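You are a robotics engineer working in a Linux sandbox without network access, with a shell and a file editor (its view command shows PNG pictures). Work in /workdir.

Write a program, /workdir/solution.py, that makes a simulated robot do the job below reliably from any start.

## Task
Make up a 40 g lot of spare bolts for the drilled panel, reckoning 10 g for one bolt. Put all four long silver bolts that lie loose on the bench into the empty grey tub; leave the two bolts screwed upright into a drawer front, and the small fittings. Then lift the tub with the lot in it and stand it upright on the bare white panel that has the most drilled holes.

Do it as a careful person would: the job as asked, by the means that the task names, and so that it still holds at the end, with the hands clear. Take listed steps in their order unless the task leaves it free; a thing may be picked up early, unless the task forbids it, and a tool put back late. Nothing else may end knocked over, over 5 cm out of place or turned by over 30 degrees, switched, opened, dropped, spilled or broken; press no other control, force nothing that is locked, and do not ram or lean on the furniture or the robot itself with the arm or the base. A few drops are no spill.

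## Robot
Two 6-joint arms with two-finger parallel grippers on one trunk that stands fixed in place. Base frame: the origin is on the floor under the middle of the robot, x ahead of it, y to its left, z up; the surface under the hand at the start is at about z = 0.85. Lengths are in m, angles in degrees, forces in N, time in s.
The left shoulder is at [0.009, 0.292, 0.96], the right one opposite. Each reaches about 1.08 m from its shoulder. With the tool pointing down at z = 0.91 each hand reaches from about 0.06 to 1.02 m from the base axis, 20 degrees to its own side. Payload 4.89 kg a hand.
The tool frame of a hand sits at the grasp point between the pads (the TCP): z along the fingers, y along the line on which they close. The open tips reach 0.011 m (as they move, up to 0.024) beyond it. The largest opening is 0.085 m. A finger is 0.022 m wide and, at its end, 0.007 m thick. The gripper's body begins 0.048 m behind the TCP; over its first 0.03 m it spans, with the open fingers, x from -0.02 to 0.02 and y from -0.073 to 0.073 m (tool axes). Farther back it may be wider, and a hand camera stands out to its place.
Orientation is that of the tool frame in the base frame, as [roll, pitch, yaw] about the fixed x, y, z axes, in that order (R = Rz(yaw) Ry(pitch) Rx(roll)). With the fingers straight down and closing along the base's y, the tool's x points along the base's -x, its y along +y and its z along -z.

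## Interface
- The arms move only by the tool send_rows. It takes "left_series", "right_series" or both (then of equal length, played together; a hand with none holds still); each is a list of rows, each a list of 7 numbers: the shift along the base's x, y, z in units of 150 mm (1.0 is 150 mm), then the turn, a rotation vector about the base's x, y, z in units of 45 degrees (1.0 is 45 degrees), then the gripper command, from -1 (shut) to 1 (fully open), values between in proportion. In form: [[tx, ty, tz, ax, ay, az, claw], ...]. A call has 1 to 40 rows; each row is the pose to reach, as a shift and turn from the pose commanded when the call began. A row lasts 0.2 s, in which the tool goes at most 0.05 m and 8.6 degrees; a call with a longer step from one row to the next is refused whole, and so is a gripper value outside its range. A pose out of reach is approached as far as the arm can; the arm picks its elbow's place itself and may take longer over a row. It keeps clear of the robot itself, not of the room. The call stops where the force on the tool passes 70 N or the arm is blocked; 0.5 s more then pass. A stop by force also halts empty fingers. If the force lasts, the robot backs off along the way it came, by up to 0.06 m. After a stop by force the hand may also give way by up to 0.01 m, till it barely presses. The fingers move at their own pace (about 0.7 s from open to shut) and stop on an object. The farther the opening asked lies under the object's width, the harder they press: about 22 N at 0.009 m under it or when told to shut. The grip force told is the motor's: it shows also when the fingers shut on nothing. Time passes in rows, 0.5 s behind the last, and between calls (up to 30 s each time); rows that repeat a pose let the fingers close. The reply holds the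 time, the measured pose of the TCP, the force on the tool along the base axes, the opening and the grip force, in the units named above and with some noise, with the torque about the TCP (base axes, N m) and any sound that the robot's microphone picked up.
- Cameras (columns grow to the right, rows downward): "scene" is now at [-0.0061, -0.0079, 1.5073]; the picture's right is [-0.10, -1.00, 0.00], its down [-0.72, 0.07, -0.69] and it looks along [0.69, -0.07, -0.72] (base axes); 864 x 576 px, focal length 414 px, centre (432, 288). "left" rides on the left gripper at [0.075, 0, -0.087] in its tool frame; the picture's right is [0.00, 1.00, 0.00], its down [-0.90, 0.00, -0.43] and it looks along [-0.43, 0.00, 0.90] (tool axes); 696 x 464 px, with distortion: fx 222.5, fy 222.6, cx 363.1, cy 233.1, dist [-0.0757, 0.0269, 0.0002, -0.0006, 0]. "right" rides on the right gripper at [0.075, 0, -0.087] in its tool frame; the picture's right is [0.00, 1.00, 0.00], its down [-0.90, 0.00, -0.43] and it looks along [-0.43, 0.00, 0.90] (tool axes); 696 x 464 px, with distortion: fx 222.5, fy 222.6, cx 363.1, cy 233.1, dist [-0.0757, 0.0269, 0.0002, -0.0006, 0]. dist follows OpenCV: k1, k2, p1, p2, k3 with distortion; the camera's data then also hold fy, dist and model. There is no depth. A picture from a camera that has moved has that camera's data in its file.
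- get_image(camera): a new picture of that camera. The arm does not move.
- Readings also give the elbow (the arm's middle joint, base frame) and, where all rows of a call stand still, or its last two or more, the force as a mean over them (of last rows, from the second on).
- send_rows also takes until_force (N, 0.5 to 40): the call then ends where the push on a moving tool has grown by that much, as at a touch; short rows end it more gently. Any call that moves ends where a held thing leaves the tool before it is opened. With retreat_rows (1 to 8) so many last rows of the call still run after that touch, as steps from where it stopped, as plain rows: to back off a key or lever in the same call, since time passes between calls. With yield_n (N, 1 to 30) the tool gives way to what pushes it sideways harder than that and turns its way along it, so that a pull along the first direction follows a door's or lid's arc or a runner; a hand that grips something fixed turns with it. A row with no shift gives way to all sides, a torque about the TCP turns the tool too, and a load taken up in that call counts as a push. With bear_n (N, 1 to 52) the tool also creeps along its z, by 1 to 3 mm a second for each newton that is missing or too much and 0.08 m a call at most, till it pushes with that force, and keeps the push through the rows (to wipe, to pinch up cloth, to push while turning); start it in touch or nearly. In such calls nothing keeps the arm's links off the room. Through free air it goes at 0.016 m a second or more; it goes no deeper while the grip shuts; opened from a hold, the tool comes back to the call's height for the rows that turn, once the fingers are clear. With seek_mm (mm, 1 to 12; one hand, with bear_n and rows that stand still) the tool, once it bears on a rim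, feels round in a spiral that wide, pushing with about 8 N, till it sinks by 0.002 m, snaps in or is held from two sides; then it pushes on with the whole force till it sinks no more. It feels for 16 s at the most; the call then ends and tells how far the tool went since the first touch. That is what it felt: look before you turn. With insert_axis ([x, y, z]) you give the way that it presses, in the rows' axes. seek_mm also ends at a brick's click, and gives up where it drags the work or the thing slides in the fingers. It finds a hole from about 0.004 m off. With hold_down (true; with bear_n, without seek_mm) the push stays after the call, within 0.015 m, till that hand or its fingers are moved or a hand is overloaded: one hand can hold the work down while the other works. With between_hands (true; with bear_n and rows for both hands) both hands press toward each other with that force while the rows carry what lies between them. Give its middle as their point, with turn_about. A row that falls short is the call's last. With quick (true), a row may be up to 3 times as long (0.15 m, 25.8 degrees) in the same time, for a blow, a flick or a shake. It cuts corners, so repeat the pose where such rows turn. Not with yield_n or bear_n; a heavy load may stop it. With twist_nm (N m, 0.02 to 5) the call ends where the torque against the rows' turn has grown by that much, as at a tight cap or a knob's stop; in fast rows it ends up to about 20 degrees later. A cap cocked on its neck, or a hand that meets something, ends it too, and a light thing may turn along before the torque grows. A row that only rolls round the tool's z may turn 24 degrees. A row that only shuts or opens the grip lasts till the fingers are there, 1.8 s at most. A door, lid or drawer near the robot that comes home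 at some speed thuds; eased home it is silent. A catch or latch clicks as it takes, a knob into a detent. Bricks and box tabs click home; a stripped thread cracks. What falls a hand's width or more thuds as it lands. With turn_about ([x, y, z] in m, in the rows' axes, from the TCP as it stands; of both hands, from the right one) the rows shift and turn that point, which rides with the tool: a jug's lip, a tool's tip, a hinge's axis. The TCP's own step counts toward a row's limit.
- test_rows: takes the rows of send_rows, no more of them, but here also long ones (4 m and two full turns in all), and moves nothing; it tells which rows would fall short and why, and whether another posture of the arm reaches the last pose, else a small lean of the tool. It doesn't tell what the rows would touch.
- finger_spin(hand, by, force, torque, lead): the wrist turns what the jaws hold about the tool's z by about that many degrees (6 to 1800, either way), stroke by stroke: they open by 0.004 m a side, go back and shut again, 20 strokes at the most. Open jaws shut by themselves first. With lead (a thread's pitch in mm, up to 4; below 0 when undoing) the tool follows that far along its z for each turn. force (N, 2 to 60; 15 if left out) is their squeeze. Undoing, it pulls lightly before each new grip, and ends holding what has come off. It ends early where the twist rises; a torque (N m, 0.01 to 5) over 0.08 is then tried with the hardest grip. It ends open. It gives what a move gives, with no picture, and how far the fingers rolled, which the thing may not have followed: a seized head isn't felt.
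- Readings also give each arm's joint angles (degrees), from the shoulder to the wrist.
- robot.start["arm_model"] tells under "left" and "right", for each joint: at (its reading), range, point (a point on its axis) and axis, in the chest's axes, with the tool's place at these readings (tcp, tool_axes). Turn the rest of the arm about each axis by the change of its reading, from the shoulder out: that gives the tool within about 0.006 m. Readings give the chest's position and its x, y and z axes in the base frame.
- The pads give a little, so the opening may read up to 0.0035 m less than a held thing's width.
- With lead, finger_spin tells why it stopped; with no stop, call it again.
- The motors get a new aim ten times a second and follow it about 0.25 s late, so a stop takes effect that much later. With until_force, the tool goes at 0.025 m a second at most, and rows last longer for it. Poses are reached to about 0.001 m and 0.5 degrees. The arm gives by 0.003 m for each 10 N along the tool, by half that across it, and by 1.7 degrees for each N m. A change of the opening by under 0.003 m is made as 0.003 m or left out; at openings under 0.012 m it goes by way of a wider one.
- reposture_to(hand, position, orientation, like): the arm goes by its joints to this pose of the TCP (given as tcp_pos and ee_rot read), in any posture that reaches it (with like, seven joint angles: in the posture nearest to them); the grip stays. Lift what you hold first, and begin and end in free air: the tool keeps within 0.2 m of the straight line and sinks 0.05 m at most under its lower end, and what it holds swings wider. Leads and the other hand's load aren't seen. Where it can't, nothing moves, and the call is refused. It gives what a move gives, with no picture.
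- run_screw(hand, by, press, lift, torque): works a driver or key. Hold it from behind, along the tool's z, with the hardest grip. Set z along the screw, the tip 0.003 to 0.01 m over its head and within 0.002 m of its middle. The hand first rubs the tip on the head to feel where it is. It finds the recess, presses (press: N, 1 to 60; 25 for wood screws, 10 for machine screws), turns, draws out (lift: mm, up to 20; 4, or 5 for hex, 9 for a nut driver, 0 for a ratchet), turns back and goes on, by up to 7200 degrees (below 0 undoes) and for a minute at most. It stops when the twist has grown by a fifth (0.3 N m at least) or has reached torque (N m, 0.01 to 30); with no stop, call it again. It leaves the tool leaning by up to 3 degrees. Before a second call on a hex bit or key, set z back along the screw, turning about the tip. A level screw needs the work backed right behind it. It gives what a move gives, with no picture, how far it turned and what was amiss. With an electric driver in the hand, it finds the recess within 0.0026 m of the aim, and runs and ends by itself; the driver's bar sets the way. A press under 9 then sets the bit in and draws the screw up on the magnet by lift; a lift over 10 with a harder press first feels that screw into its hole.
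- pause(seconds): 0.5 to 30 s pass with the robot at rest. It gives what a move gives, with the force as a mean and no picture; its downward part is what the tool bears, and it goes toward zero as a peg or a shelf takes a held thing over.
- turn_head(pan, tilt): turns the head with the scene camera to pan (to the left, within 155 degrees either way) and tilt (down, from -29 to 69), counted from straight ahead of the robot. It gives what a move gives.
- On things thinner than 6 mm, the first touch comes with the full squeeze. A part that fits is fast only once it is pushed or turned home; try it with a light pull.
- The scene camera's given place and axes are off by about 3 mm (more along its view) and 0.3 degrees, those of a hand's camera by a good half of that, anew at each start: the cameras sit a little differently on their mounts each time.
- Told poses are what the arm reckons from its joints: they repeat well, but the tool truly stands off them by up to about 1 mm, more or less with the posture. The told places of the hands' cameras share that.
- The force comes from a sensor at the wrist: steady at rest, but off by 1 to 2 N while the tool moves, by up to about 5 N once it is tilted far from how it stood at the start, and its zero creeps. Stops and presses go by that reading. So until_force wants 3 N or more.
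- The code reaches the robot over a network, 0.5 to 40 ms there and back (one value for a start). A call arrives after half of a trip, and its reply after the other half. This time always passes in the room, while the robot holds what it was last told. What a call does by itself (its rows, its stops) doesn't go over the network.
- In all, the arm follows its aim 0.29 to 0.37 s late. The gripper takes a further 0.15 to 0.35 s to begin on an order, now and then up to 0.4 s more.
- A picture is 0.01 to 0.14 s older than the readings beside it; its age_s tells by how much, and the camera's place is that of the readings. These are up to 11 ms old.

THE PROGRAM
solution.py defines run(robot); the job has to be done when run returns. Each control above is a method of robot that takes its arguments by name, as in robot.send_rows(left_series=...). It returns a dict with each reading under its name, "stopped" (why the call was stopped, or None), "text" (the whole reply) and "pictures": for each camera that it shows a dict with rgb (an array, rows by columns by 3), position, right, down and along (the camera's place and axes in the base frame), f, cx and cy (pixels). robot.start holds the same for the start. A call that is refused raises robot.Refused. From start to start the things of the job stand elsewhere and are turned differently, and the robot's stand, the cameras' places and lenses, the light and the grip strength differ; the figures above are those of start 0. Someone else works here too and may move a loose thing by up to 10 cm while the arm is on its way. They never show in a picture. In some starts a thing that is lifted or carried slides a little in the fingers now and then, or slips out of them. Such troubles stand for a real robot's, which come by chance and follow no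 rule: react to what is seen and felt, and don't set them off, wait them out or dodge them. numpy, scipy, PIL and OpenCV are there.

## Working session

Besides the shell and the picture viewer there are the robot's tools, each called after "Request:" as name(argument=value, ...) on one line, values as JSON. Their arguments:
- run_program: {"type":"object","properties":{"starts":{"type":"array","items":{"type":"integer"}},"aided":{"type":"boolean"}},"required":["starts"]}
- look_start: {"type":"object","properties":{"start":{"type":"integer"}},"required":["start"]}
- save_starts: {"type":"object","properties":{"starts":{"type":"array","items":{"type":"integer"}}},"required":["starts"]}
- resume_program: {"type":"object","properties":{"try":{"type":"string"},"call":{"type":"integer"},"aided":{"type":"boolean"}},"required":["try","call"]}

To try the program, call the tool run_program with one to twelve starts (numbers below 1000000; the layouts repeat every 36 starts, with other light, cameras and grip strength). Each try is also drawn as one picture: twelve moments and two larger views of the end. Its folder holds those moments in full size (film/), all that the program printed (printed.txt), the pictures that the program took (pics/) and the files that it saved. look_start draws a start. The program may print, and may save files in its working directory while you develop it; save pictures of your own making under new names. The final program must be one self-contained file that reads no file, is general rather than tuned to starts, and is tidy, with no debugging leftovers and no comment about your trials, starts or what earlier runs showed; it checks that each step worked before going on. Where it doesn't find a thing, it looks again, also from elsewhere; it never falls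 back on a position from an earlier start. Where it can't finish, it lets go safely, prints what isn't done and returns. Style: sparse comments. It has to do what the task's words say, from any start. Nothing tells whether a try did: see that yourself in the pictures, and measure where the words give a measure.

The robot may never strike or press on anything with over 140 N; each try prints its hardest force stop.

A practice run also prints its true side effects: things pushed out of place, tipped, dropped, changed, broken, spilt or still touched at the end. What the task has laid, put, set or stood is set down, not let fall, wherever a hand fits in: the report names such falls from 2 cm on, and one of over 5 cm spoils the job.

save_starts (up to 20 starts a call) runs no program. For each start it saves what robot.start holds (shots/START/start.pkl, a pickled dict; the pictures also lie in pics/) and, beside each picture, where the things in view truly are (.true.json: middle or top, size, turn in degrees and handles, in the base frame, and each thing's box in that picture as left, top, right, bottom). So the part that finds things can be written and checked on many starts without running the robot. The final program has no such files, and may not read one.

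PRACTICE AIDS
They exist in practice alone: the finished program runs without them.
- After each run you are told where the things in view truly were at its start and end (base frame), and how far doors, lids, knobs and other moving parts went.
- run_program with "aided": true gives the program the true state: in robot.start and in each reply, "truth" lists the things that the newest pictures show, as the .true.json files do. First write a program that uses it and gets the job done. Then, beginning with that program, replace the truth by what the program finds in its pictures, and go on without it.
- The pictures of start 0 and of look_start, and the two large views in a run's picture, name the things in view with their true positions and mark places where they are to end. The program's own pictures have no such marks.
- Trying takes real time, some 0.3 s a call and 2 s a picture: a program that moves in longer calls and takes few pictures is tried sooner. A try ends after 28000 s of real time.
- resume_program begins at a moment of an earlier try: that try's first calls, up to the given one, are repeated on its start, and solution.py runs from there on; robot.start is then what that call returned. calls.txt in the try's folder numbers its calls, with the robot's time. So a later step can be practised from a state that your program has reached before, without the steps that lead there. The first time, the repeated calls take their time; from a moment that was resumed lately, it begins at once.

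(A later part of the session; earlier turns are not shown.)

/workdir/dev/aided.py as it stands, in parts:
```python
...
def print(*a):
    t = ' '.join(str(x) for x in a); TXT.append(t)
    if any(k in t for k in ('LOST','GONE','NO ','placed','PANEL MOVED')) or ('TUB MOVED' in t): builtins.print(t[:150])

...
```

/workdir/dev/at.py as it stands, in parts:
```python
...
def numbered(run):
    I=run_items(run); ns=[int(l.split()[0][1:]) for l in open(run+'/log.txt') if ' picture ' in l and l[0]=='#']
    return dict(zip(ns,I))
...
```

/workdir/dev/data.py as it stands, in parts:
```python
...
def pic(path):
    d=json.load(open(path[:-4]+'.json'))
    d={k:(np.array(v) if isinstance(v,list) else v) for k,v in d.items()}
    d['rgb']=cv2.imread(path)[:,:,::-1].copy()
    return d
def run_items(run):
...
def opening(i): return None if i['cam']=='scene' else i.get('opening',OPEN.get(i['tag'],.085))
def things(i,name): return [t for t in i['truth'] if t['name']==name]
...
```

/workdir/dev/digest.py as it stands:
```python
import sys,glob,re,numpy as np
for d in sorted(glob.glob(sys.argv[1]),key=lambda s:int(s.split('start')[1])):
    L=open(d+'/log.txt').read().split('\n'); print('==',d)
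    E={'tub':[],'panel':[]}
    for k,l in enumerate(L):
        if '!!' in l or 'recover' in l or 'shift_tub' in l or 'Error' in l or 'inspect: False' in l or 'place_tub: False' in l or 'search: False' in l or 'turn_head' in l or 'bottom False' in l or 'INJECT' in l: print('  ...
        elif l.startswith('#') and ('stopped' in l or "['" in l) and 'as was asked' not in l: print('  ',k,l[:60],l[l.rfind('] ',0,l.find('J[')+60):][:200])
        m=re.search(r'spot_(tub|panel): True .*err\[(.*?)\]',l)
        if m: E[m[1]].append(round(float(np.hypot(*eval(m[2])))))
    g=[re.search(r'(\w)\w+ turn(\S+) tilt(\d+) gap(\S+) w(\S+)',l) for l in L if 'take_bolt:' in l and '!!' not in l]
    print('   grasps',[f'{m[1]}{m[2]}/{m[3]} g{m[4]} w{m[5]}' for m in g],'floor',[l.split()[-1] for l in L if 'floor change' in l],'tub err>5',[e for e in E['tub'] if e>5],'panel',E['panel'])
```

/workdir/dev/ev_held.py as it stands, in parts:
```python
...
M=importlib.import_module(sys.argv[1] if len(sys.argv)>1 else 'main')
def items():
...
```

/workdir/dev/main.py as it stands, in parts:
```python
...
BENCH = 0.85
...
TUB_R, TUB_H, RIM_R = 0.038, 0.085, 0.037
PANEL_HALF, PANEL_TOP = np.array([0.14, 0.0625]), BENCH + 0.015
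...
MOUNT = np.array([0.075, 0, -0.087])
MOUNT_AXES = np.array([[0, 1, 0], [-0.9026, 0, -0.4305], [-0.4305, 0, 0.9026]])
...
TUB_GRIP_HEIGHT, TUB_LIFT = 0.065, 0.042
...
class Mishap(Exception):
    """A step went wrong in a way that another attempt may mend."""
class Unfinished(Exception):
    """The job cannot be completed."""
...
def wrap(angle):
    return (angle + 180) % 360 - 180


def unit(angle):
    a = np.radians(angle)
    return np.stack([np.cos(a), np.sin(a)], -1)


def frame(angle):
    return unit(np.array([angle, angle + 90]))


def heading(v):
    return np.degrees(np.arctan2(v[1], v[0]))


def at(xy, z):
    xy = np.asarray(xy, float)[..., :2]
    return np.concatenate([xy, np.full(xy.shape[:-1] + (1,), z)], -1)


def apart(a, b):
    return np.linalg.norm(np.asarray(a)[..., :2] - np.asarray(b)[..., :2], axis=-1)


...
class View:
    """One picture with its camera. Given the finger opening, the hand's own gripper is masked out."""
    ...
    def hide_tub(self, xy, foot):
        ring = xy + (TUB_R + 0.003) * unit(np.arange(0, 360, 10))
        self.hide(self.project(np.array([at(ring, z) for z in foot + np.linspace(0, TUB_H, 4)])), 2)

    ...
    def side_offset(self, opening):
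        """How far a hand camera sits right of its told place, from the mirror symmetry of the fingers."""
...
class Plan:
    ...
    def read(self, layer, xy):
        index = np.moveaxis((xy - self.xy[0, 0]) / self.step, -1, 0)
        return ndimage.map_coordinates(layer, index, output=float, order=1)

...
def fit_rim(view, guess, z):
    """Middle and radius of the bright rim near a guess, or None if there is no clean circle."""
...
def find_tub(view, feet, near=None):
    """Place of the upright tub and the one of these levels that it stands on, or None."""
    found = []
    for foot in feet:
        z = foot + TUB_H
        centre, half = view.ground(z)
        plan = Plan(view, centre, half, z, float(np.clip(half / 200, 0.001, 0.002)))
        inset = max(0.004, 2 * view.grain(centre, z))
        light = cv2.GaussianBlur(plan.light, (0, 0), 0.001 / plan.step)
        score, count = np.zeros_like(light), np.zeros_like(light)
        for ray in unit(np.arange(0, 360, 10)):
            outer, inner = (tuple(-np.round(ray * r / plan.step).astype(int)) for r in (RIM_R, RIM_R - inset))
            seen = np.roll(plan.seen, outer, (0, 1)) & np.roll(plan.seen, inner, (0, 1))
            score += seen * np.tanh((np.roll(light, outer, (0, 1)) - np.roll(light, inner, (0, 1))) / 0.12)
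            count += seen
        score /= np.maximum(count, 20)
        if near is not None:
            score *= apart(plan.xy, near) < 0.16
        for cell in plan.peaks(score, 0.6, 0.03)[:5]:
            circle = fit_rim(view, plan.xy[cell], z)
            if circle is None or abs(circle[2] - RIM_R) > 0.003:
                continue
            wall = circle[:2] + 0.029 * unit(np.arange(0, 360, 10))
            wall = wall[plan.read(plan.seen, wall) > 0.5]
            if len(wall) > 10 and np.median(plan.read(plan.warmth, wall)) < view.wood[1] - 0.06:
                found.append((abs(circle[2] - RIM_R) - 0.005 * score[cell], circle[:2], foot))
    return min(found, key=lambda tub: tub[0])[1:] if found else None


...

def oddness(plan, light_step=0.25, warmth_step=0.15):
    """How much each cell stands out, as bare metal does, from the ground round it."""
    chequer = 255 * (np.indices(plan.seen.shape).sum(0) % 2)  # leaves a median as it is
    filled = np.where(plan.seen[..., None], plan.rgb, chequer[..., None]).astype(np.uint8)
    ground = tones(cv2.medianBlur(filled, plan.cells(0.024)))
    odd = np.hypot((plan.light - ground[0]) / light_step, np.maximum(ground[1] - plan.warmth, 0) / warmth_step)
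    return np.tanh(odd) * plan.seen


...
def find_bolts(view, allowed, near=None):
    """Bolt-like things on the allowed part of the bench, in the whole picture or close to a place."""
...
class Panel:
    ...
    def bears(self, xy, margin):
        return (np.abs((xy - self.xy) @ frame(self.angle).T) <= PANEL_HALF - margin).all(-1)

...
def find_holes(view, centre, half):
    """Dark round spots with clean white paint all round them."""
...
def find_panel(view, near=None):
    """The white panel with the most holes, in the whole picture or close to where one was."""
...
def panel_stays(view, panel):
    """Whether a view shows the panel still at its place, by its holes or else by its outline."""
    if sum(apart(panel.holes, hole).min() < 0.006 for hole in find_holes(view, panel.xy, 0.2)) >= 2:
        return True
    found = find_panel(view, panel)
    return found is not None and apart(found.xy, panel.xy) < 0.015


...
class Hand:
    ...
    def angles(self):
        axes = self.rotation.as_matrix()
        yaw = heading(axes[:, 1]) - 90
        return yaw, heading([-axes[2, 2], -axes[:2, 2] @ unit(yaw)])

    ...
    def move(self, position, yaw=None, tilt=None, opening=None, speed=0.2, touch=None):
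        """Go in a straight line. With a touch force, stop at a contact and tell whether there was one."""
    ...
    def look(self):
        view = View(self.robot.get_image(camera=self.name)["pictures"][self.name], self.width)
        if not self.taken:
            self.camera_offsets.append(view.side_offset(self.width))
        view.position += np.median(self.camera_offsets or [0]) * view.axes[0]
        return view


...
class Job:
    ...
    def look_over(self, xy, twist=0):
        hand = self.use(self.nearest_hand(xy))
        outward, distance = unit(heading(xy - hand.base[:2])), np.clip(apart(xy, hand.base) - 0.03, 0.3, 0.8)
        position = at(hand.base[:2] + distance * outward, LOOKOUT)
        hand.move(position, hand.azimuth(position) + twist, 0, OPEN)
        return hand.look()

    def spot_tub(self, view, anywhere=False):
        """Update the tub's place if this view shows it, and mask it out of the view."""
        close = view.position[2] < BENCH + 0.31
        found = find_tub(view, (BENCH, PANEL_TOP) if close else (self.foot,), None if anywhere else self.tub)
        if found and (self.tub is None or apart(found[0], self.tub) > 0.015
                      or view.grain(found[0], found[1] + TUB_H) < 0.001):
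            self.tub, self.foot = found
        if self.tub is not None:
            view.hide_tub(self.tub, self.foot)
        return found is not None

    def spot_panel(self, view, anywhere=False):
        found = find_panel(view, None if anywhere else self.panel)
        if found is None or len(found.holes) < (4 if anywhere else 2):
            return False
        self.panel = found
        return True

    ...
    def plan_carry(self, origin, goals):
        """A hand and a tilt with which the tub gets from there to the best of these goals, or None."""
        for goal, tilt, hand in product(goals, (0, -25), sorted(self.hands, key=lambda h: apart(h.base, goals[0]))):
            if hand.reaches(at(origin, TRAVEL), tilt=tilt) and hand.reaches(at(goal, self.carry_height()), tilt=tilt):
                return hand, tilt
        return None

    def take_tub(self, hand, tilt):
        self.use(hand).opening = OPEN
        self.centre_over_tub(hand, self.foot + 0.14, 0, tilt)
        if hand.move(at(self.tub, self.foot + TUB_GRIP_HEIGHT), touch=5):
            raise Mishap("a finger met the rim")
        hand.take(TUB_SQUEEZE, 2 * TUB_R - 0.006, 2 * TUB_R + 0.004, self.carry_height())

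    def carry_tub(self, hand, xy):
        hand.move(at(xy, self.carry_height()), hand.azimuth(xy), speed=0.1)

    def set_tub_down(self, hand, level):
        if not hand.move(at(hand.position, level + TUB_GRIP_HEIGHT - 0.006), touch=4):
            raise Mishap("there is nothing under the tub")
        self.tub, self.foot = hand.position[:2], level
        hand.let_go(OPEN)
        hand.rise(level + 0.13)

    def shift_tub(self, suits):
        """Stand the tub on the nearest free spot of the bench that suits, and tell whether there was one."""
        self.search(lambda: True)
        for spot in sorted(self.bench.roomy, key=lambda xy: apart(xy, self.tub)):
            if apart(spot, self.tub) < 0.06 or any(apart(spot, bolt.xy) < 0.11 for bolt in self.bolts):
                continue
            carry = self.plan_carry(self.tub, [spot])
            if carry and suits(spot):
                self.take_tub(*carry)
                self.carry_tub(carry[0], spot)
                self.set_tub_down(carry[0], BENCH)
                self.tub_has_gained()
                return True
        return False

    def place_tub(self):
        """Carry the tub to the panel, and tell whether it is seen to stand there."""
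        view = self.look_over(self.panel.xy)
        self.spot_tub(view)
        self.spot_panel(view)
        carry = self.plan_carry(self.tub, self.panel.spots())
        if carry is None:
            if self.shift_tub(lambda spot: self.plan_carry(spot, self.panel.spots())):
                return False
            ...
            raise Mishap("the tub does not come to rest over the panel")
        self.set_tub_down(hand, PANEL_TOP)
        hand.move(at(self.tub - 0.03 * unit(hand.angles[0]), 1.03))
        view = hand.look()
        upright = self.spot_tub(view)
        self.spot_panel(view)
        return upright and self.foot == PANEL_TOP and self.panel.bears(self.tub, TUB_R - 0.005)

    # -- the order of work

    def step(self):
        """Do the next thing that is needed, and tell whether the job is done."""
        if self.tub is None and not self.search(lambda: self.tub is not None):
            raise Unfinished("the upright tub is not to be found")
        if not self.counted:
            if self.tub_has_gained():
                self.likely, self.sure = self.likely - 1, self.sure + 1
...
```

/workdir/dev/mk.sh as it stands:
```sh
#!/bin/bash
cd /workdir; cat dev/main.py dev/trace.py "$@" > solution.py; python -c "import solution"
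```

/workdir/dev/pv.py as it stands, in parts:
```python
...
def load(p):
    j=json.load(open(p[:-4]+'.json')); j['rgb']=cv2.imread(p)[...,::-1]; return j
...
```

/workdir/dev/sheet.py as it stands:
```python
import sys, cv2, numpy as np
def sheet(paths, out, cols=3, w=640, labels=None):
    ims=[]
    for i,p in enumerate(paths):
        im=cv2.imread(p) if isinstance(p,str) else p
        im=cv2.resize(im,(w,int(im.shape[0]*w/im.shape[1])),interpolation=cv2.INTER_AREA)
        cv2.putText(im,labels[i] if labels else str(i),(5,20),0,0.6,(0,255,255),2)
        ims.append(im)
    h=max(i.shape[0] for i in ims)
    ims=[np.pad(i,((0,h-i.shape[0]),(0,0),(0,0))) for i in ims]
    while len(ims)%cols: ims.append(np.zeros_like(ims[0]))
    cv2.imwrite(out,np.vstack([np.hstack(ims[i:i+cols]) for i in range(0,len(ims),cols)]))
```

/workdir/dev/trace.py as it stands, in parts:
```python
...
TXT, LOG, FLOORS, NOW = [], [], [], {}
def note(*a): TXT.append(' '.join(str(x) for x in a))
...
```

```bash
cd /workdir && python - <<'EOF'
s=open('dev/main.py').read()
a=s.index("    def place_tub(self):"); b=s.index("    # -- the order of work")
s=s[:a]+'''    def tub_on_panel(self, view):
        upright = self.spot_tub(view)
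        self.spot_panel(view)
        return upright and self.foot == PANEL_TOP and self.panel.bears(self.tub, TUB_R - 0.005)

    def place_tub(self):
        """Carry the tub to the panel, and tell whether it is seen to stand there."""
        if self.tub_on_panel(self.look_over(self.panel.xy)):
            return True
        spots = self.panel.spots()
        carry = self.plan_carry(self.tub, spots)
        if carry is None:
            if self.shift_tub(lambda spot: self.plan_carry(spot, spots)):
                return False
            raise Unfinished("no arm can bring the tub to the panel")
        hand, tilt, aim = carry
        self.take_tub(hand, tilt)
        self.carry_tub(hand, aim)
        for camera in (hand.look, self.head_view):
            view = camera()
            view.hide_tub(aim, BENCH + TUB_LIFT)
            if panel_stays(view, self.panel):
                break
        else:
            raise Mishap("the panel is not where it was")
        self.set_tub_down(hand, PANEL_TOP)
        hand.move(at(self.tub - 0.03 * unit(hand.angles[0]), 1.03))
        return self.tub_on_panel(hand.look())

'''+s[b:]
def rep(a,b):
    global s
    assert s.count(a)==1,(a,s.count(a))
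    s=s.replace(a,b)
rep('''"""A hand and a tilt with which the tub gets from there to the best of these goals, or None."""''','''"""The hand, its tilt and the best of these goals that the tub can be carried to, or None."""''')
rep("                return hand, tilt\n","                return hand, tilt, goal\n")
rep("""                self.take_tub(*carry)
                self.carry_tub(carry[0], spot)
                self.set_tub_down(carry[0], BENCH)
""","""                hand, tilt, _ = carry
                self.take_tub(hand, tilt)
                self.carry_tub(hand, spot)
                self.set_tub_down(hand, BENCH)
""")
open('dev/main.py','w').write(s)
EOF
awk 'length>120' dev/main.py
cat > dev/ev_stay.py <<'EOF'
import sys; sys.path.insert(0,'dev'); sys.argv=sys.argv[:1]
from ev_held import *
def prior(run):
    its=run_items(run); k=next(k for k,i in enumerate(its) if i['tag'] in('held','place_tub'))
    i=[i for i in its[:k] if i['tag']=='look_over'][-1]
    v=M.View(pic(i['path']),opening(i)); v.position=v.position+v.side_offset(opening(i))*v.axes[0]*0
    return M.find_panel(v,M.Panel(np.array(things(i,'drilled panel')[0]['centre'][:2]),0,0))
def one(i):
    v,aim=view(i); P=prior(i['run']); d=M.apart(aim,P.xy)
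    m=sum(M.apart(P.holes,h).min()<0.006 for h in M.find_holes(v,P.xy,0.2))
    if d<0.012: return i['path'],'stay',M.panel_stays(v,P),m
    Q=M.Panel(aim,P.angle,P.holes+aim-P.xy)
    return i['path'],'moved',M.panel_stays(v,Q),(round(d,3),bool(P.bears(aim,M.TUB_R)))
if __name__=='__main__':
    with Pool(2) as p: res=p.map(one,items())
    st=[r for r in res if r[1]=='stay']; mv=[r for r in res if r[1]=='moved']
    print('stay',len(st),sum(r[2] for r in st),np.bincount([r[3] for r in st]),'moved',len(mv),sum(r[2] for r in mv))
    for r in res:
        if r[2]!=(r[1]=='stay'): print(r)
EOF
OMP_NUM_THREADS=1 python dev/ev_stay.py
```

```text
stay 63 63 [ 0  0 27 33  3] moved 78 2
('runs/022_start77/pics/036_right.png', 'moved', np.True_, (np.float64(0.083), True))
('runs/022_start77/pics/039_right.png', 'moved', np.True_, (np.float64(0.065), True))
```

```bash
cd /workdir && cat > dev/moved.py <<'EOF'

# ======== dev: pretend once that the panel was seen elsewhere
_top = Job.tub_on_panel
def tub_on_panel(s, view):
    o = _top(s, view)
    if not NOW.get('fooled') and s.gaze[1] != 54.8 and apart(s.panel.xy, [0.639, -0.438]) > 0.02:
        NOW['fooled'] = True
        d = -0.07 * unit(heading(s.panel.xy))
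        s.panel = Panel(s.panel.xy + d, s.panel.angle, s.panel.holes + d); note('INJECT panel shift')
    return o
Job.tub_on_panel = tub_on_panel
EOF
dev/mk.sh dev/moved.py
```

```text
(no output)
```

Request:
run_program(starts=[72,79,83], aided=true)

```text
start 72: the program ran to its end; ended at 451 s after 240 calls; force stops 0; side effects: none; picture: runs/023_start72/film.png
truly, at the start (base frame, m): spare cam bolt middle [0.6, -0.138, 0.853], turned -180.0 degrees; glue tub middle [0.674, -0.115, 0.893], turned -8.0 degrees; spare cam bolt middle [0.692, -0.221, 0.853], turned -140.0 degrees; spare cam bolt middle [0.588, 0.148, 0.853], turned -80.0 degrees; spare cam bolt middle [0.7, 0.222, 0.853], turned -180.0 degrees; drilled panel middle [0.75, -0.428, 0.857], turned 107.0 degrees
truly, at the end (base frame, m): spare cam bolt middle [0.729, -0.436, 0.872], turned 14.0 degrees; glue tub middle [0.75, -0.429, 0.908], turned -37.0 degrees; spare cam bolt middle [0.749, -0.439, 0.872], turned -168.0 degrees; spare cam bolt middle [0.756, -0.418, 0.878], turned -165.0 degrees; drilled panel middle [0.75, -0.428, 0.857], turned 107.0 degrees
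truly, parts that move: right bench drawer slides from 0 (shut) to 380 (open) mm: 0 at the start, 0 to 0 on the way, 0 at the end; side panel runner roller turns from 0 (shut) to 360 (open) degrees: 0 at the start, 0 to 0 on the way, 0 at the end; screwdriver bit turns from 0 (shut) to 360 (open) degrees: 0 at the start, 0 to 0 on the way, 0 at the end; clutch collar turns from 0 (shut) to 315 (open) degrees: 315 at the start, 315 to 315 on the way, 315 at the end; top zip slider slides from 0 (shut) to 330 (open) mm: -0 at the start, -0 to -0 on the way, -0 at the end
Trying again: the tub is lost from sight.
Done: the tub with the four bolts stands on the drilled panel.

start 79: the program ran to its end; ended at 295 s after 166 calls; force stops 0; side effects: none; picture: runs/023_start79/film.png
truly, at the start (base frame, m): spare cam bolt middle [0.6, -0.138, 0.853], turned 180.0 degrees; glue tub middle [0.709, 0.124, 0.893], turned -74.0 degrees; spare cam bolt middle [0.692, -0.221, 0.853], turned -140.0 degrees; spare cam bolt middle [0.588, 0.148, 0.853], turned -80.0 degrees; spare cam bolt middle [0.7, 0.222, 0.853], turned 180.0 degrees; drilled panel middle [0.639, -0.438, 0.857], turned 107.0 degrees; side panel runner roller middle [0.818, 0.214, 0.868], turned to 0.0 degrees (shut 0.0, open 360.0)
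truly, at the end (base frame, m): spare cam bolt middle [0.632, -0.428, 0.877], turned -55.0 degrees; glue tub middle [0.639, -0.438, 0.908], turned -117.0 degrees; spare cam bolt middle [0.643, -0.452, 0.875], turned 144.0 degrees; spare cam bolt middle [0.64, -0.437, 0.872], turned -100.0 degrees; spare cam bolt middle [0.645, -0.43, 0.876], turned 178.0 degrees; drilled panel middle [0.639, -0.438, 0.857], turned 107.0 degrees
truly, parts that move: side panel runner roller turns from 0 (shut) to 360 (open) degrees: 0 at the start, 0 to 0 on the way, 0 at the end; right bench drawer slides from 0 (shut) to 380 (open) mm: 0 at the start, 0 to 0 on the way, 0 at the end; screwdriver bit turns from 0 (shut) to 360 (open) degrees: 0 at the start, 0 to 0 on the way, 0 at the end; clutch collar turns from 0 (shut) to 315 (open) degrees: 315 at the start, 315 to 315 on the way, 315 at the end; screwdriver trigger slides from 0 (shut) to 7 (open) mm: -0 at the start, -0 to -0 on the way, -0 at the end
Trying again: the bolt or the tub has moved.
Trying again: the bolt or the tub has moved.
Done: the tub with the four bolts stands on the drilled panel.

start 83: the program ran to its end; ended at 261 s after 138 calls; force stops 0; side effects: none; picture: runs/023_start83/film.png
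truly, at the start (base frame, m): spare cam bolt middle [0.6, -0.138, 0.853], turned -180.0 degrees; glue tub middle [0.693, 0.124, 0.893], turned -80.0 degrees; spare cam bolt middle [0.692, -0.221, 0.853], turned -140.0 degrees; spare cam bolt middle [0.588, 0.148, 0.853], turned -80.0 degrees; spare cam bolt middle [0.7, 0.222, 0.853], turned -180.0 degrees; drilled panel middle [0.672, -0.426, 0.857], turned 61.0 degrees; side panel runner roller middle [0.818, 0.214, 0.868], turned to 0.0 degrees (shut 0.0, open 360.0); drawer runner middle [0.821, 0.35, 0.867], turned -91.0 degrees; runner side panel middle [0.84, 0.35, 0.856], turned -91.0 degrees
truly, at the end (base frame, m): spare cam bolt middle [0.661, -0.404, 0.872], turned 119.0 degrees; glue tub middle [0.673, -0.424, 0.908], turned -123.0 degrees; spare cam bolt middle [0.656, -0.433, 0.876], turned 15.0 degrees; spare cam bolt middle [0.682, -0.446, 0.872], turned 110.0 degrees; spare cam bolt middle [0.669, -0.434, 0.872], turned 133.0 degrees; drilled panel middle [0.672, -0.426, 0.857], turned 61.0 degrees
truly, parts that move: side panel runner roller turns from 0 (shut) to 360 (open) degrees: 0 at the start, 0 to 0 on the way, 0 at the end; right bench drawer slides from 0 (shut) to 380 (open) mm: 0 at the start, 0 to 0 on the way, 0 at the end; screwdriver bit turns from 0 (shut) to 360 (open) degrees: 0 at the start, 0 to 0 on the way, 0 at the end; clutch collar turns from 0 (shut) to 315 (open) degrees: 315 at the start, 315 to 315 on the way, 315 at the end; direction switch slides from 0 (shut) to 12 (open) mm: 0 at the start, 0 to 0 on the way, 0 at the end
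Trying again: the panel is not where it was.
Done: the tub with the four bolts stands on the drilled panel.
```

```bash
cd /workdir && cp dev/main.py solution.py; python dev/digest.py 'runs/023_start*' | grep -v turn_head | cut -c1-260
```

```text
== runs/023_start72
   221    !! release_in_tub: Mishap('the tub is lost from sight')
   237    recover: sure3 likely0
   260    inspect: False
   grasps ['r180/35 g0.010 w0.006', 'r180/35 g0.056 w0.006', 'l0/35 g0.166 w0.006', 'l180/35 g0.143 w0.006', 'l180/35 g0.149 w0.006'] floor ['178', '153', '491', '378'] tub err>5 [7, 6, 6, 7, 7, 7, 7, 7, 7, 7, 7, 7, 7, 7, 7, 7, 7, 6] panel [7, 7, 7, 6, 6, 6, 7
== runs/023_start79
   28    !! take_bolt: Mishap('the bolt or the tub has moved')
   42    recover: sure0 likely0
   57    !! take_bolt: Mishap('the bolt or the tub has moved')
   71    recover: sure0 likely0
   grasps ['l190/35 g0.081 w0.006', 'l0/35 g0.104 w0.006', 'r180/35 g0.284 w0.006', 'l0/35 g0.059 w0.006'] floor ['152', '483', '229', '293'] tub err>5 [6] panel [7, 7, 7, 7, 10, 2, 3, 1, 1]
== runs/023_start83
   158 INJECT panel shift
   169    !! place_tub: Mishap('the panel is not where it was')
   186    recover: sure4 likely0
   grasps ['l0/35 g0.054 w0.0061', 'l180/35 g0.059 w0.0061', 'l0/35 g0.100 w0.0061', 'r180/35 g0.288 w0.0061'] floor ['169', '475', '231', '110'] tub err>5 [7, 6, 6] panel [12, 12, 2, 12, 12, 2, 2]
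```

```bash
cd /workdir && sed -n 196,262p runs/023_start72/log.txt | sed 's/ F\[.*//' | cut -c1-200; echo ======; sed -n '17,28p;46,57p;76,84p' runs/023_start79/log.txt | sed 's/ F\[.*//' | cut -c1-200; cat dev/at.py
```

```text
   spot_tub: False [0.6747, -0.1158] 0.85 err[0.7, 0.2] yaw-8.0 tilt0
   spot_bolts: ['[0.699, 0.2227] a91 d0.63 err[-1.0, 0.7] yaw-180.0 tilt90']
#115 214.1 left n2 5 P[0.6998, 0.2069, 0.8875] R[-179.5, -34.7, 90.7]
#116 215.6 left n1 4 P[0.6998, 0.2066, 0.8759] R[179.9, -34.7, 91.0]
#117 216.4 left n1  P[0.6997, 0.2066, 0.877] R[179.9, -34.7, 91.1]
#118 218.0 left n2  P[0.6997, 0.2066, 0.877] R[179.9, -34.7, 91.1]
#119 220.5 left n9  P[0.6995, 0.2071, 1.0097] R[-179.6, -34.7, 91.2]
   take_bolt: left turn180 tilt35 gap0.143 w0.006
#120 223.3 left n11  P[0.6744, -0.1159, 1.0104] R[179.8, -0.2, 91.2]
#121 picture left centre_over_tub
   spot_tub: True [0.6722, -0.11] 0.865 err[-1.8, 6.0] yaw-8.0 tilt0
#122 224.4 left n1  P[0.6721, -0.1101, 1.0099] R[179.8, 0.2, 91.8]
#123 picture left centre_over_tub
   spot_tub: True [0.6728, -0.1165] 0.85 err[-1.2, -0.5] yaw-8.0 tilt0
#124 225.4 left n1  P[0.6729, -0.1163, 1.0098] R[-179.7, -0.3, 91.3]
#125 picture left centre_over_tub
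   spot_tub: True [0.6726, -0.1107] 0.865 err[-1.4, 5.3] yaw-8.0 tilt0
#126 226.5 left n1  P[0.6724, -0.1109, 1.0099] R[179.8, 0.3, 91.8]
#127 picture left centre_over_tub
   spot_tub: True [0.6725, -0.1168] 0.85 err[-1.5, -0.8] yaw-8.0 tilt0
#128 227.5 left n1  P[0.6727, -0.1158, 1.0105] R[179.8, -0.3, 91.2]
#129 picture left centre_over_tub
   spot_tub: True [0.6728, -0.1106] 0.865 err[-1.2, 5.4] yaw-8.0 tilt0
#130 228.6 left n1  P[0.6732, -0.1118, 1.0102] R[-179.7, 0.3, 91.7]
#131 picture left centre_over_tub
   spot_tub: True [0.6728, -0.1164] 0.85 err[-1.2, -0.4] yaw-8.0 tilt0
   !! release_in_tub: Mishap('the tub is lost from sight')
#132 229.7 left n1  P[0.6733, -0.1117, 1.0093] R[179.8, 0.3, 91.7]
#133 233.5 left n16  P[0.6995, 0.2067, 1.0102] R[-179.8, -34.7, 90.8]
#134 239.8 left n4 4 P[0.6997, 0.2062, 0.8772] R[-179.8, -34.7, 90.8]
#135 241.0 left n2  P[0.6996, 0.2063, 0.8772] R[-179.8, -34.7, 90.8]
#136 243.1 left n7  P[0.6993, 0.2067, 1.0101] R[179.6, -34.6, 91.1]
#137 244.1 right n2  P[0.3767, -0.5676, 1.1994] R[180.0, 0.2, 180.0]
#138 244.9 right n1  P[0.3767, -0.5676, 1.1994] R[180.0, 0.2, 180.0]
#139 246.5 left n5  P[0.7002, 0.2071, 1.0598] R[-179.9, 0.0, 90.9]
#140 249.6 left n12  P[0.4091, 0.4197, 1.1995] R[-179.6, 0.0, -179.7]
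#141 251.0 right n4  P[0.41, -0.4204, 1.2003] R[-179.8, 0.0, 180.0]
#142 picture scene search
   spot_tub: True [0.6741, -0.1226] 0.85 err[0.1, -6.6] yaw-8.0 tilt0
   spot_panel: True [0.7474, -0.4338] a105 h7 err[-2.6, -5.8] yaw107.0 tilt0
   spot_bolts: []
   search: True
   recover: sure3 likely0
#143 picture scene search
   spot_tub: True [0.6741, -0.1226] 0.85 err[0.1, -6.6] yaw-8.0 tilt0
   spot_panel: True [0.7474, -0.4338] a105 h7 err[-2.6, -5.8] yaw107.0 tilt0
   spot_bolts: []
#144 turn_head {'pan': 34.7, 'tilt': 45}
#145 picture scene search
#146 turn_head {'pan': -0.3, 'tilt': 54.8}
   spot_tub: True [0.6741, -0.1226] 0.85 err[0.1, -6.6] yaw-8.0 tilt0
   spot_panel: True [0.7522, -0.4335] a108 h4 err[2.2, -5.5] yaw107.0 tilt0
   spot_bolts: []
#147 turn_head {'pan': -35.3, 'tilt': 45}
#148 picture scene search
#149 turn_head {'pan': -0.3, 'tilt': 54.8}
   spot_tub: True [0.6741, -0.1226] 0.85 err[0.1, -6.6] yaw-8.0 tilt0
   spot_panel: True [0.7445, -0.4317] a105 h6 err[-5.5, -3.7] yaw107.0 tilt0
   spot_bolts: ['[0.4322, -0.5498] a179 d0.64 err[-226.8, -417.8] yaw42.0 tilt90']
   search: True
#150 277.3 left n4  P[0.3767, 0.5677, 1.2005] R[179.8, 0.1, -179.9]
#151 279.5 right n7  P[0.4879, -0.5512, 1.0095] R[-179.9, -0.2, 179.0]
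#152 picture right inspect
   spot_tub: False [0.6741, -0.1226] 0.85 err[0.1, -6.6] yaw-8.0 tilt0
   spot_bolts: []
   inspect: False
#153 281.6 left n4  P[0.41, 0.4207, 1.2002] R[179.9, -0.1, 179.7]
======
#10 22.2 left n10  P[0.5379, 0.1376, 1.0097] R[179.9, -0.2, 11.2]
#11 picture left inspect
   spot_tub: False [0.7081, 0.1236] 0.85 err[-0.9, -0.4] yaw-74.0 tilt0
#12 picture scene inspect
   spot_tub: False [0.7081, 0.1236] 0.85 err[-0.9, -0.4] yaw-74.0 tilt0
   spot_bolts: ['[0.5846, 0.1481] a17 d0.43 err[-3.4, 0.1] yaw-80.0 tilt90']
   inspect: True
#13 24.9 left n5  P[0.5317, 0.1314, 0.9901] R[-179.8, -35.1, 17.3]
#14 27.8 left n2 5 P[0.5312, 0.1318, 0.9336] R[-179.8, -35.1, 17.2]
#15 picture left take_bolt
   spot_tub: True [0.7146, 0.1229] 0.85 err[5.6, -1.1] yaw-74.0 tilt0
   spot_bolts: ['[0.7017, 0.2241] a89 d0.82 err[1.7, 2.1] yaw180.0 tilt90']
#27 52.9 left n2  P[0.5527, 0.1411, 1.0097] R[-179.7, 0.2, 11.3]
#28 picture left inspect
   spot_tub: False [0.7135, 0.124] 0.85 err[4.5, -0.0] yaw-74.0 tilt0
#29 picture scene inspect
   spot_tub: False [0.7135, 0.124] 0.85 err[4.5, -0.0] yaw-74.0 tilt0
   spot_bolts: ['[0.7021, 0.2236] a91 d0.97 err[2.1, 1.6] yaw180.0 tilt90', '[0.5873, 0.1481] a15 d0.43 err[-0.7, 0.1] yaw-80.0 tilt90']
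   inspect: True
#30 55.5 left n4  P[0.5478, 0.138, 0.9899] R[180.0, -25.1, 15.2]
#31 58.1 left n2 5 P[0.5481, 0.137, 0.94] R[180.0, -25.1, 15.1]
#32 picture left take_bolt
   spot_tub: False [0.7135, 0.124] 0.85 err[4.5, -0.0] yaw-74.0 tilt0
   spot_bolts: ['[0.7013, 0.2231] a91 d0.74 err[1.3, 1.1] yaw180.0 tilt90']
#45 picture left inspect
   spot_tub: False [0.7135, 0.124] 0.85 err[4.5, -0.0] yaw-74.0 tilt0
#46 picture scene inspect
   spot_tub: False [0.7135, 0.124] 0.85 err[4.5, -0.0] yaw-74.0 tilt0
   spot_bolts: ['[0.5842, 0.148] a17 d0.38 err[-3.8, 0.0] yaw-80.0 tilt90']
   inspect: True
#47 85.0 left n5  P[0.5334, 0.1255, 0.9902] R[179.8, -35.2, 27.0]
#48 87.9 left n2 5 P[0.5334, 0.1248, 0.933] R[179.9, -35.2, 26.9]
#49 picture left take_bolt
import sys; sys.path.insert(0,'dev')
from data import *
from main import *
from sheet import sheet
def numbered(run):
    I=run_items(run); ns=[int(l.split()[0][1:]) for l in open(run+'/log.txt') if ' picture ' in l and l[0]=='#']
    return dict(zip(ns,I))
def why(v,xy):
    plan = Plan(v, np.array(xy), 0.17, BOLT_LEVEL, 0.001)
    odd, angles = oddness(plan), np.arange(0, 180, 12)
    scores = np.array([bar_score(plan, odd, angle) for angle in angles]); best=scores.max(0)
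    for cell in plan.peaks(best, 0.1, 0.04):
        rough = plan.xy[cell], angles[scores[:, cell[0], cell[1]].argmax()]
        if apart(rough[0],xy)>0.025: continue
        fine=measure_bolt(v,*rough)
        print('score',best[cell],rough,doubts(v,*rough),fine,fine and doubts(v,*fine))
    return plan,odd
if __name__=='__main__':
    N=numbered(sys.argv[1]); ims=[]
    for a in sys.argv[2:]:
        n,*xy=a.split(','); i=N[int(n)]; im=cv2.imread(i['path']); print(n,i['path'])
        ims.append(im)
        if xy:
            xy=np.array(xy,float); v=View(pic(i['path']),opening(i))
            for t in things(i,'glue tub'): v.hide_tub(np.array(t['centre'][:2]),BENCH)
            p=v.project(at(xy[None],BOLT_LEVEL))[0]; cv2.circle(im,(int(p[0]),int(p[1])),30,(0,255,0),1)
            plan,odd=why(v,xy); s=np.s_[110:231,110:231]
            ims.append(cv2.resize(np.hstack([plan.rgb[s][:,:,::-1].astype(np.uint8),np.repeat((odd[s]*255).astype(np.uint8)[...,None],3,2)]),(696,348)))
    sheet(ims,'dev/s1.png',2,696)
```

```bash
cd /workdir && python dev/at.py runs/023_start79 15,0.588,0.148 32,0.588,0.148 | cut -c1-300; python - <<'EOF'
import sys; sys.path.insert(0,'dev')
from at import *
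N=numbered('runs/023_start72')
for n in (121,123,125,127):
    i=N[n]; v=View(pic(i['path']),opening(i))
    print(n,[None if (c:=fit_rim(v,np.array([0.673,y]),f+TUB_H)) is None else c.round(4) for f,y in((BENCH,-0.116),(PANEL_TOP,-0.110))])
im=cv2.imread('dev/s1.png'); t=cv2.imread(N[121]['path'])[100:400]; t2=cv2.imread(N[123]['path'])[100:400]
cv2.imwrite('dev/s1.png',cv2.resize(np.vstack([im,np.hstack([t,t2])]),None,fx=0.8,fy=0.8,interpolation=cv2.INTER_AREA))
EOF
```

```text
15 runs/023_start79/pics/018_left.png
score 0.42862856 (array([0.572, 0.146]), np.int64(0)) (np.float64(0.7298578199052135), np.float64(1.9437972477504186)) (array([0.57449962, 0.14695637]), np.int64(-1)) (np.float64(0.6224328593996842), np.float64(1.8891612461635043))
32 runs/023_start79/pics/039_left.png
121 [array([ 0.6688, -0.1171,  0.0388]), array([ 0.6691, -0.11  ,  0.0353])]
123 [array([ 0.6696, -0.1165,  0.0385]), array([ 0.6695, -0.1088,  0.035 ])]
125 [array([ 0.6693, -0.1178,  0.0389]), array([ 0.6694, -0.1108,  0.0353])]
127 [array([ 0.6693, -0.1169,  0.0387]), array([ 0.6693, -0.1094,  0.0352])]
```

View /workdir/dev/s1.png

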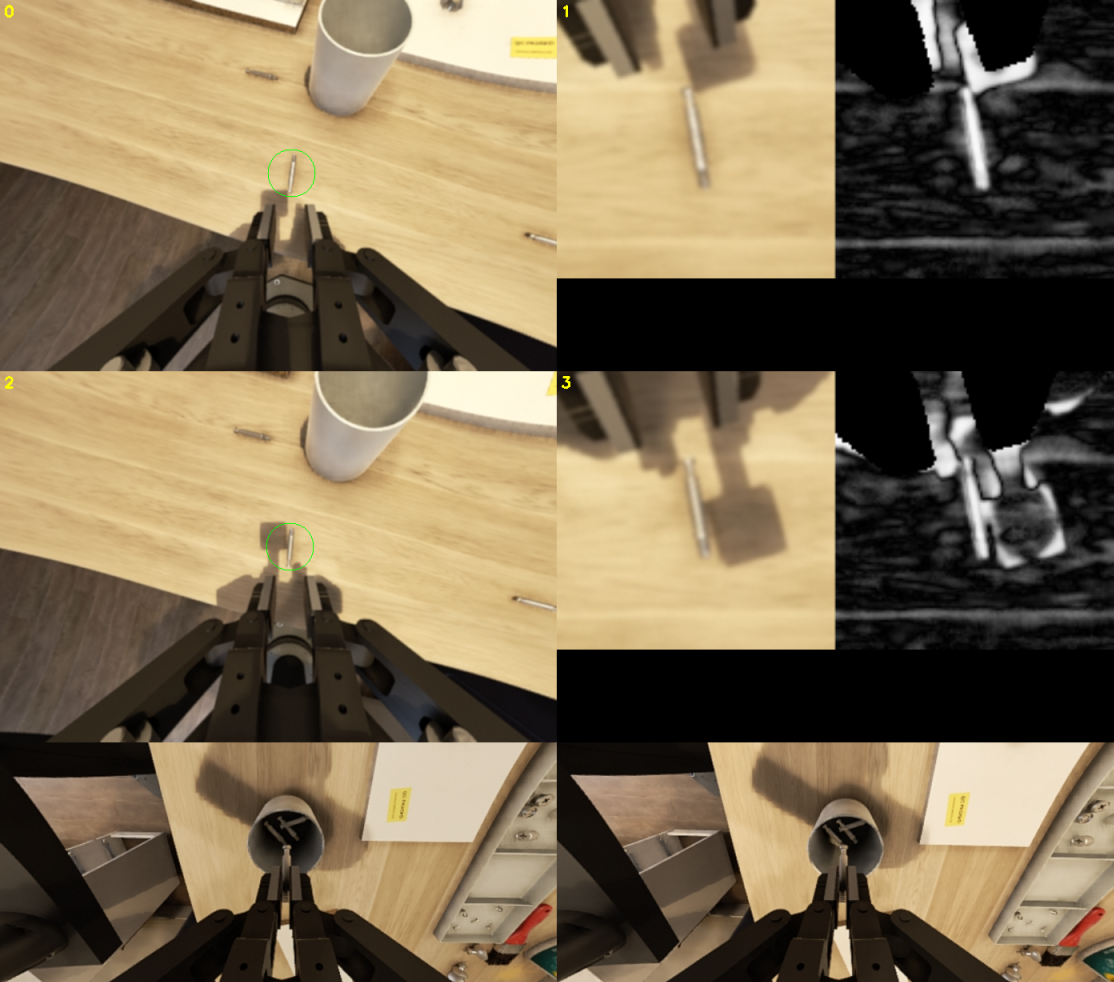

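```bash
cd /workdir && cat > dev/ev_near.py <<'EOF'
import sys; sys.path.insert(0,'dev')
from data import *
from multiprocessing import Pool
import main as M
_odd=M.oddness
def items():
    out=[]
    for r in sorted(glob.glob('runs/0[12][0-9]_start*')):
        if not os.path.exists(r+'/log.pkl'): continue
        try: its=run_items(r)
        except AssertionError: continue
        for i in its:
            if i['tag'] in('take_bolt','inspect') and i['cam']!='scene':
                j=json.load(open(i['path'][:-4]+'.json')); p=np.array(j['position']); a=np.array(j['along'])
                ax=np.array([j[k] for k in('right','down','along')]); tcp=p-(M.MOUNT@M.MOUNT_AXES.T)@ax
                bs=[t for t in things(i,'spare cam bolt') if t['centre'][2]<0.855 and M.apart(t['centre'],tcp)<0.075]
                if bs: i['bolt']=min(bs,key=lambda t:M.apart(t['centre'],tcp)); out.append(i)
    return out
STEPS=(0.25,0.6,2.0)
def one(i):
    v=M.View(pic(i['path']),opening(i)); v.position=v.position+v.side_offset(opening(i))*v.axes[0]
    for u in things(i,'glue tub'): v.hide_tub(np.array(u['centre'][:2]),u['foot_top_z'][0])
    c=np.array(i['bolt']['centre'][:2]); ang=i['bolt']['yaw']+90; o=[]
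    v.ground=lambda z:(c,0.08)
    for ls in STEPS:
        M.oddness=lambda plan,light_step=None,warmth_step=0.15:_odd(plan,ls if light_step is None else max(ls,light_step),warmth_step)
        bs=[b for b in M.find_bolts(v,lambda xy:True) if M.apart(b.xy,c)<0.02]
        if not bs: o.append([np.nan]*4); continue
        b=bs[0]; e=(b.xy-c)@M.frame(ang).T
        o.append([abs(e[0]),abs(e[1]),abs(M.wrap(2*(b.angle-ang))/2),b.doubt])
    return i['path'],i['tag'],np.array(o)
if __name__=='__main__':
    with Pool(2) as p: res=p.map(one,items())
    A=np.array([r[2] for r in res]); print(len(A))
    for k,ls in enumerate(STEPS):
        print(ls,'missed',np.isnan(A[:,k,0]).sum()); print(np.nanpercentile(A[:,k],[50,95,99,100],axis=0).round(4).T)
    for r in res:
        if np.isnan(r[2]).any() or np.nanmax(r[2][:,0])>0.007 or np.nanmax(r[2][:,2])>8: print(r[0],r[1],r[2].round(3).tolist())
EOF
time OMP_NUM_THREADS=1 python dev/ev_near.py
```

```text
415
0.25 missed 3
[[1.2000e-03 3.4000e-03 4.6000e-03 6.1000e-03]
 [6.0000e-04 1.6000e-03 2.1000e-03 2.6000e-03]
 [1.0000e+00 5.0000e+00 7.0000e+00 9.0000e+00]
 [4.6050e-01 1.2272e+00 1.5321e+00 2.0129e+00]]
0.6 missed 1
[[1.3000e-03 3.7000e-03 5.0000e-03 6.6000e-03]
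 [5.0000e-04 1.5000e-03 2.2000e-03 2.5000e-03]
 [1.0000e+00 3.0000e+00 5.0000e+00 7.0000e+00]
 [4.6390e-01 1.2217e+00 1.5325e+00 2.0220e+00]]
2.0 missed 6
[[2.0000e-03 5.9000e-03 6.9000e-03 7.8000e-03]
 [6.0000e-04 1.5000e-03 2.1000e-03 2.5000e-03]
 [1.0000e+00 2.0000e+00 3.0000e+00 5.0000e+00]
 [4.7490e-01 1.2514e+00 1.5295e+00 2.0592e+00]]
runs/010_start11/pics/011_left.png inspect [[0.002, 0.001, 7.0, 1.304], [0.002, 0.001, 5.0, 1.313], [0.008, 0.001, 1.0, 1.277]]
runs/010_start14/pics/073_left.png take_bolt [[0.003, 0.001, 0.0, 0.538], [0.002, 0.0, 0.0, 1.073], [nan, nan, nan, nan]]
runs/012_start17/pics/016_left.png take_bolt [[0.004, 0.0, 1.0, 0.273], [0.004, 0.0, 1.0, 0.271], [0.008, 0.0, 1.0, 0.32]]
runs/012_start39/pics/019_left.png take_bolt [[0.0, 0.0, 9.0, 0.638], [0.002, 0.0, 1.0, 0.56], [0.002, 0.001, 1.0, 0.55]]
runs/013_start39/pics/019_left.png take_bolt [[0.001, 0.0, 9.0, 0.614], [0.001, 0.0, 1.0, 0.576], [0.0, 0.001, 1.0, 0.563]]
runs/021_start58/pics/042_left.png take_bolt [[0.002, 0.0, 1.0, 0.339], [0.003, 0.0, 1.0, 0.338], [0.007, 0.0, 1.0, 0.336]]
runs/021_start61/pics/070_left.png take_bolt [[0.002, 0.002, 1.0, 0.347], [0.003, 0.002, 1.0, 0.339], [0.007, 0.001, 1.0, 0.374]]
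runs/021_start72/pics/064_left.png take_bolt [[0.002, 0.001, 1.0, 1.341], [0.002, 0.001, 1.0, 1.46], [nan, nan, nan, nan]]
runs/021_start98/pics/035_left.png inspect [[nan, nan, nan, nan], [nan, nan, nan, nan], [nan, nan, nan, nan]]
runs/023_start72/pics/016_right.png take_bolt [[0.001, 0.0, 1.0, 0.645], [0.001, 0.0, 1.0, 1.147], [nan, nan, nan, nan]]
runs/023_start72/pics/065_left.png take_bolt [[0.002, 0.001, 1.0, 0.937], [0.002, 0.0, 1.0, 1.05], [nan, nan, nan, nan]]
runs/023_start79/pics/018_left.png take_bolt [[nan, nan, nan, nan], [0.001, 0.001, 1.0, 0.523], [0.001, 0.0, 1.0, 0.492]]
runs/023_start79/pics/035_left.png inspect [[0.001, 0.0, 3.0, 1.848], [0.003, 0.0, 3.0, 1.705], [nan, nan, nan, nan]]
runs/023_start79/pics/039_left.png take_bolt [[nan, nan, nan, nan], [0.001, 0.001, 1.0, 1.207], [0.001, 0.001, 1.0, 1.001]]
real	0m54.322s
user	1m44.102s
sys	0m1.588s
```

```bash
cd /workdir && cat > dev/ev_rim.py <<'EOF'
import sys; sys.path.insert(0,'dev')
from data import *
from multiprocessing import Pool
import main as M
def items():
    out=[]
    for r in sorted(glob.glob('runs/0[12][0-9]_start*')):
        if not os.path.exists(r+'/log.pkl'): continue
        try: its=run_items(r)
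        except AssertionError: continue
        out+=[i for i in its if i['cam']!='scene' and things(i,'glue tub') and (i['tag']=='centre_over_tub' or i['tag']=='place_tub' and opening(i)>0.08)][:30]
    return out
def one(i):
    t=things(i,'glue tub')[0]; v=M.View(pic(i['path']),opening(i))
    c=M.fit_rim(v,np.array(t['centre'][:2]),t['foot_top_z'][0]+M.TUB_H)
    return np.nan if c is None else c[2], opening(i), t['foot_top_z'][0], i['run']
if __name__=='__main__':
    with Pool(2) as p: res=p.map(one,items())
    A=np.array([r[:3] for r in res]); print(len(A),np.isnan(A[:,0]).sum())
    for name,m in(('bolt',A[:,1]<0.02),('open bench',(A[:,1]>0.02)&(A[:,2]<0.86)),('panel',A[:,2]>0.86)):
        print(name,m.sum(),np.nanpercentile(A[m,0],[0,1,10,50,90,99,100]).round(4))
EOF
OMP_NUM_THREADS=1 python dev/ev_rim.py
```

```text
797 1
bolt 257 [0.0362 0.0362 0.0365 0.0372 0.038  0.0389 0.039 ]
open bench 472 [0.0361 0.0362 0.0364 0.0372 0.0379 0.0384 0.0389]
panel 68 [0.0365 0.0365 0.0369 0.0375 0.0381 0.0384 0.0384]
```

```bash
cd /workdir && python - <<'EOF'
s=open('dev/main.py').read()
def rep(a,b):
    global s
    assert s.count(a)==1,(a,s.count(a))
    s=s.replace(a,b)
rep('''"""Place of the upright tub and the one of these levels that it stands on, or None."""
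    found = []
    for foot in feet:
''','''"""Place of the upright tub and the one of these levels (the likelier first) that it stands on, or None."""
    found = []
    for rank, foot in enumerate(feet):
''')
rep("found.append((abs(circle[2] - RIM_R) - 0.005 * score[cell], circle[:2], foot))","found.append((abs(circle[2] - RIM_R) - 0.005 * score[cell] + 0.002 * rank, circle[:2], foot))")
rep("""        found = find_tub(view, (BENCH, PANEL_TOP) if close else (self.foot,), None if anywhere else self.tub)
""","""        raised = self.panel is not None and self.tub is not None and self.panel.bears(self.tub, 0)
        feet = (PANEL_TOP, BENCH) if raised else (BENCH, PANEL_TOP)
        found = find_tub(view, feet if close else (self.foot,), None if anywhere else self.tub)
""")
rep("def oddness(plan, light_step=0.25, warmth_step=0.15):","def oddness(plan, light_step, warmth_step=0.15):")
rep("""    odd, angles = oddness(plan), np.arange(0, 180, 12)
""","""    odd = oddness(plan, light_step=0.25 if near is None else 0.6)  # close by, the hand casts hard shadows
    angles = np.arange(0, 180, 12)
""")
open('dev/main.py','w').write(s)
EOF
sed -i 's/odd, angles = oddness(plan), np/odd, angles = oddness(plan,0.6), np/' dev/at.py
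awk 'length>120' dev/main.py; dev/mk.sh
```

```text
(no output)
```

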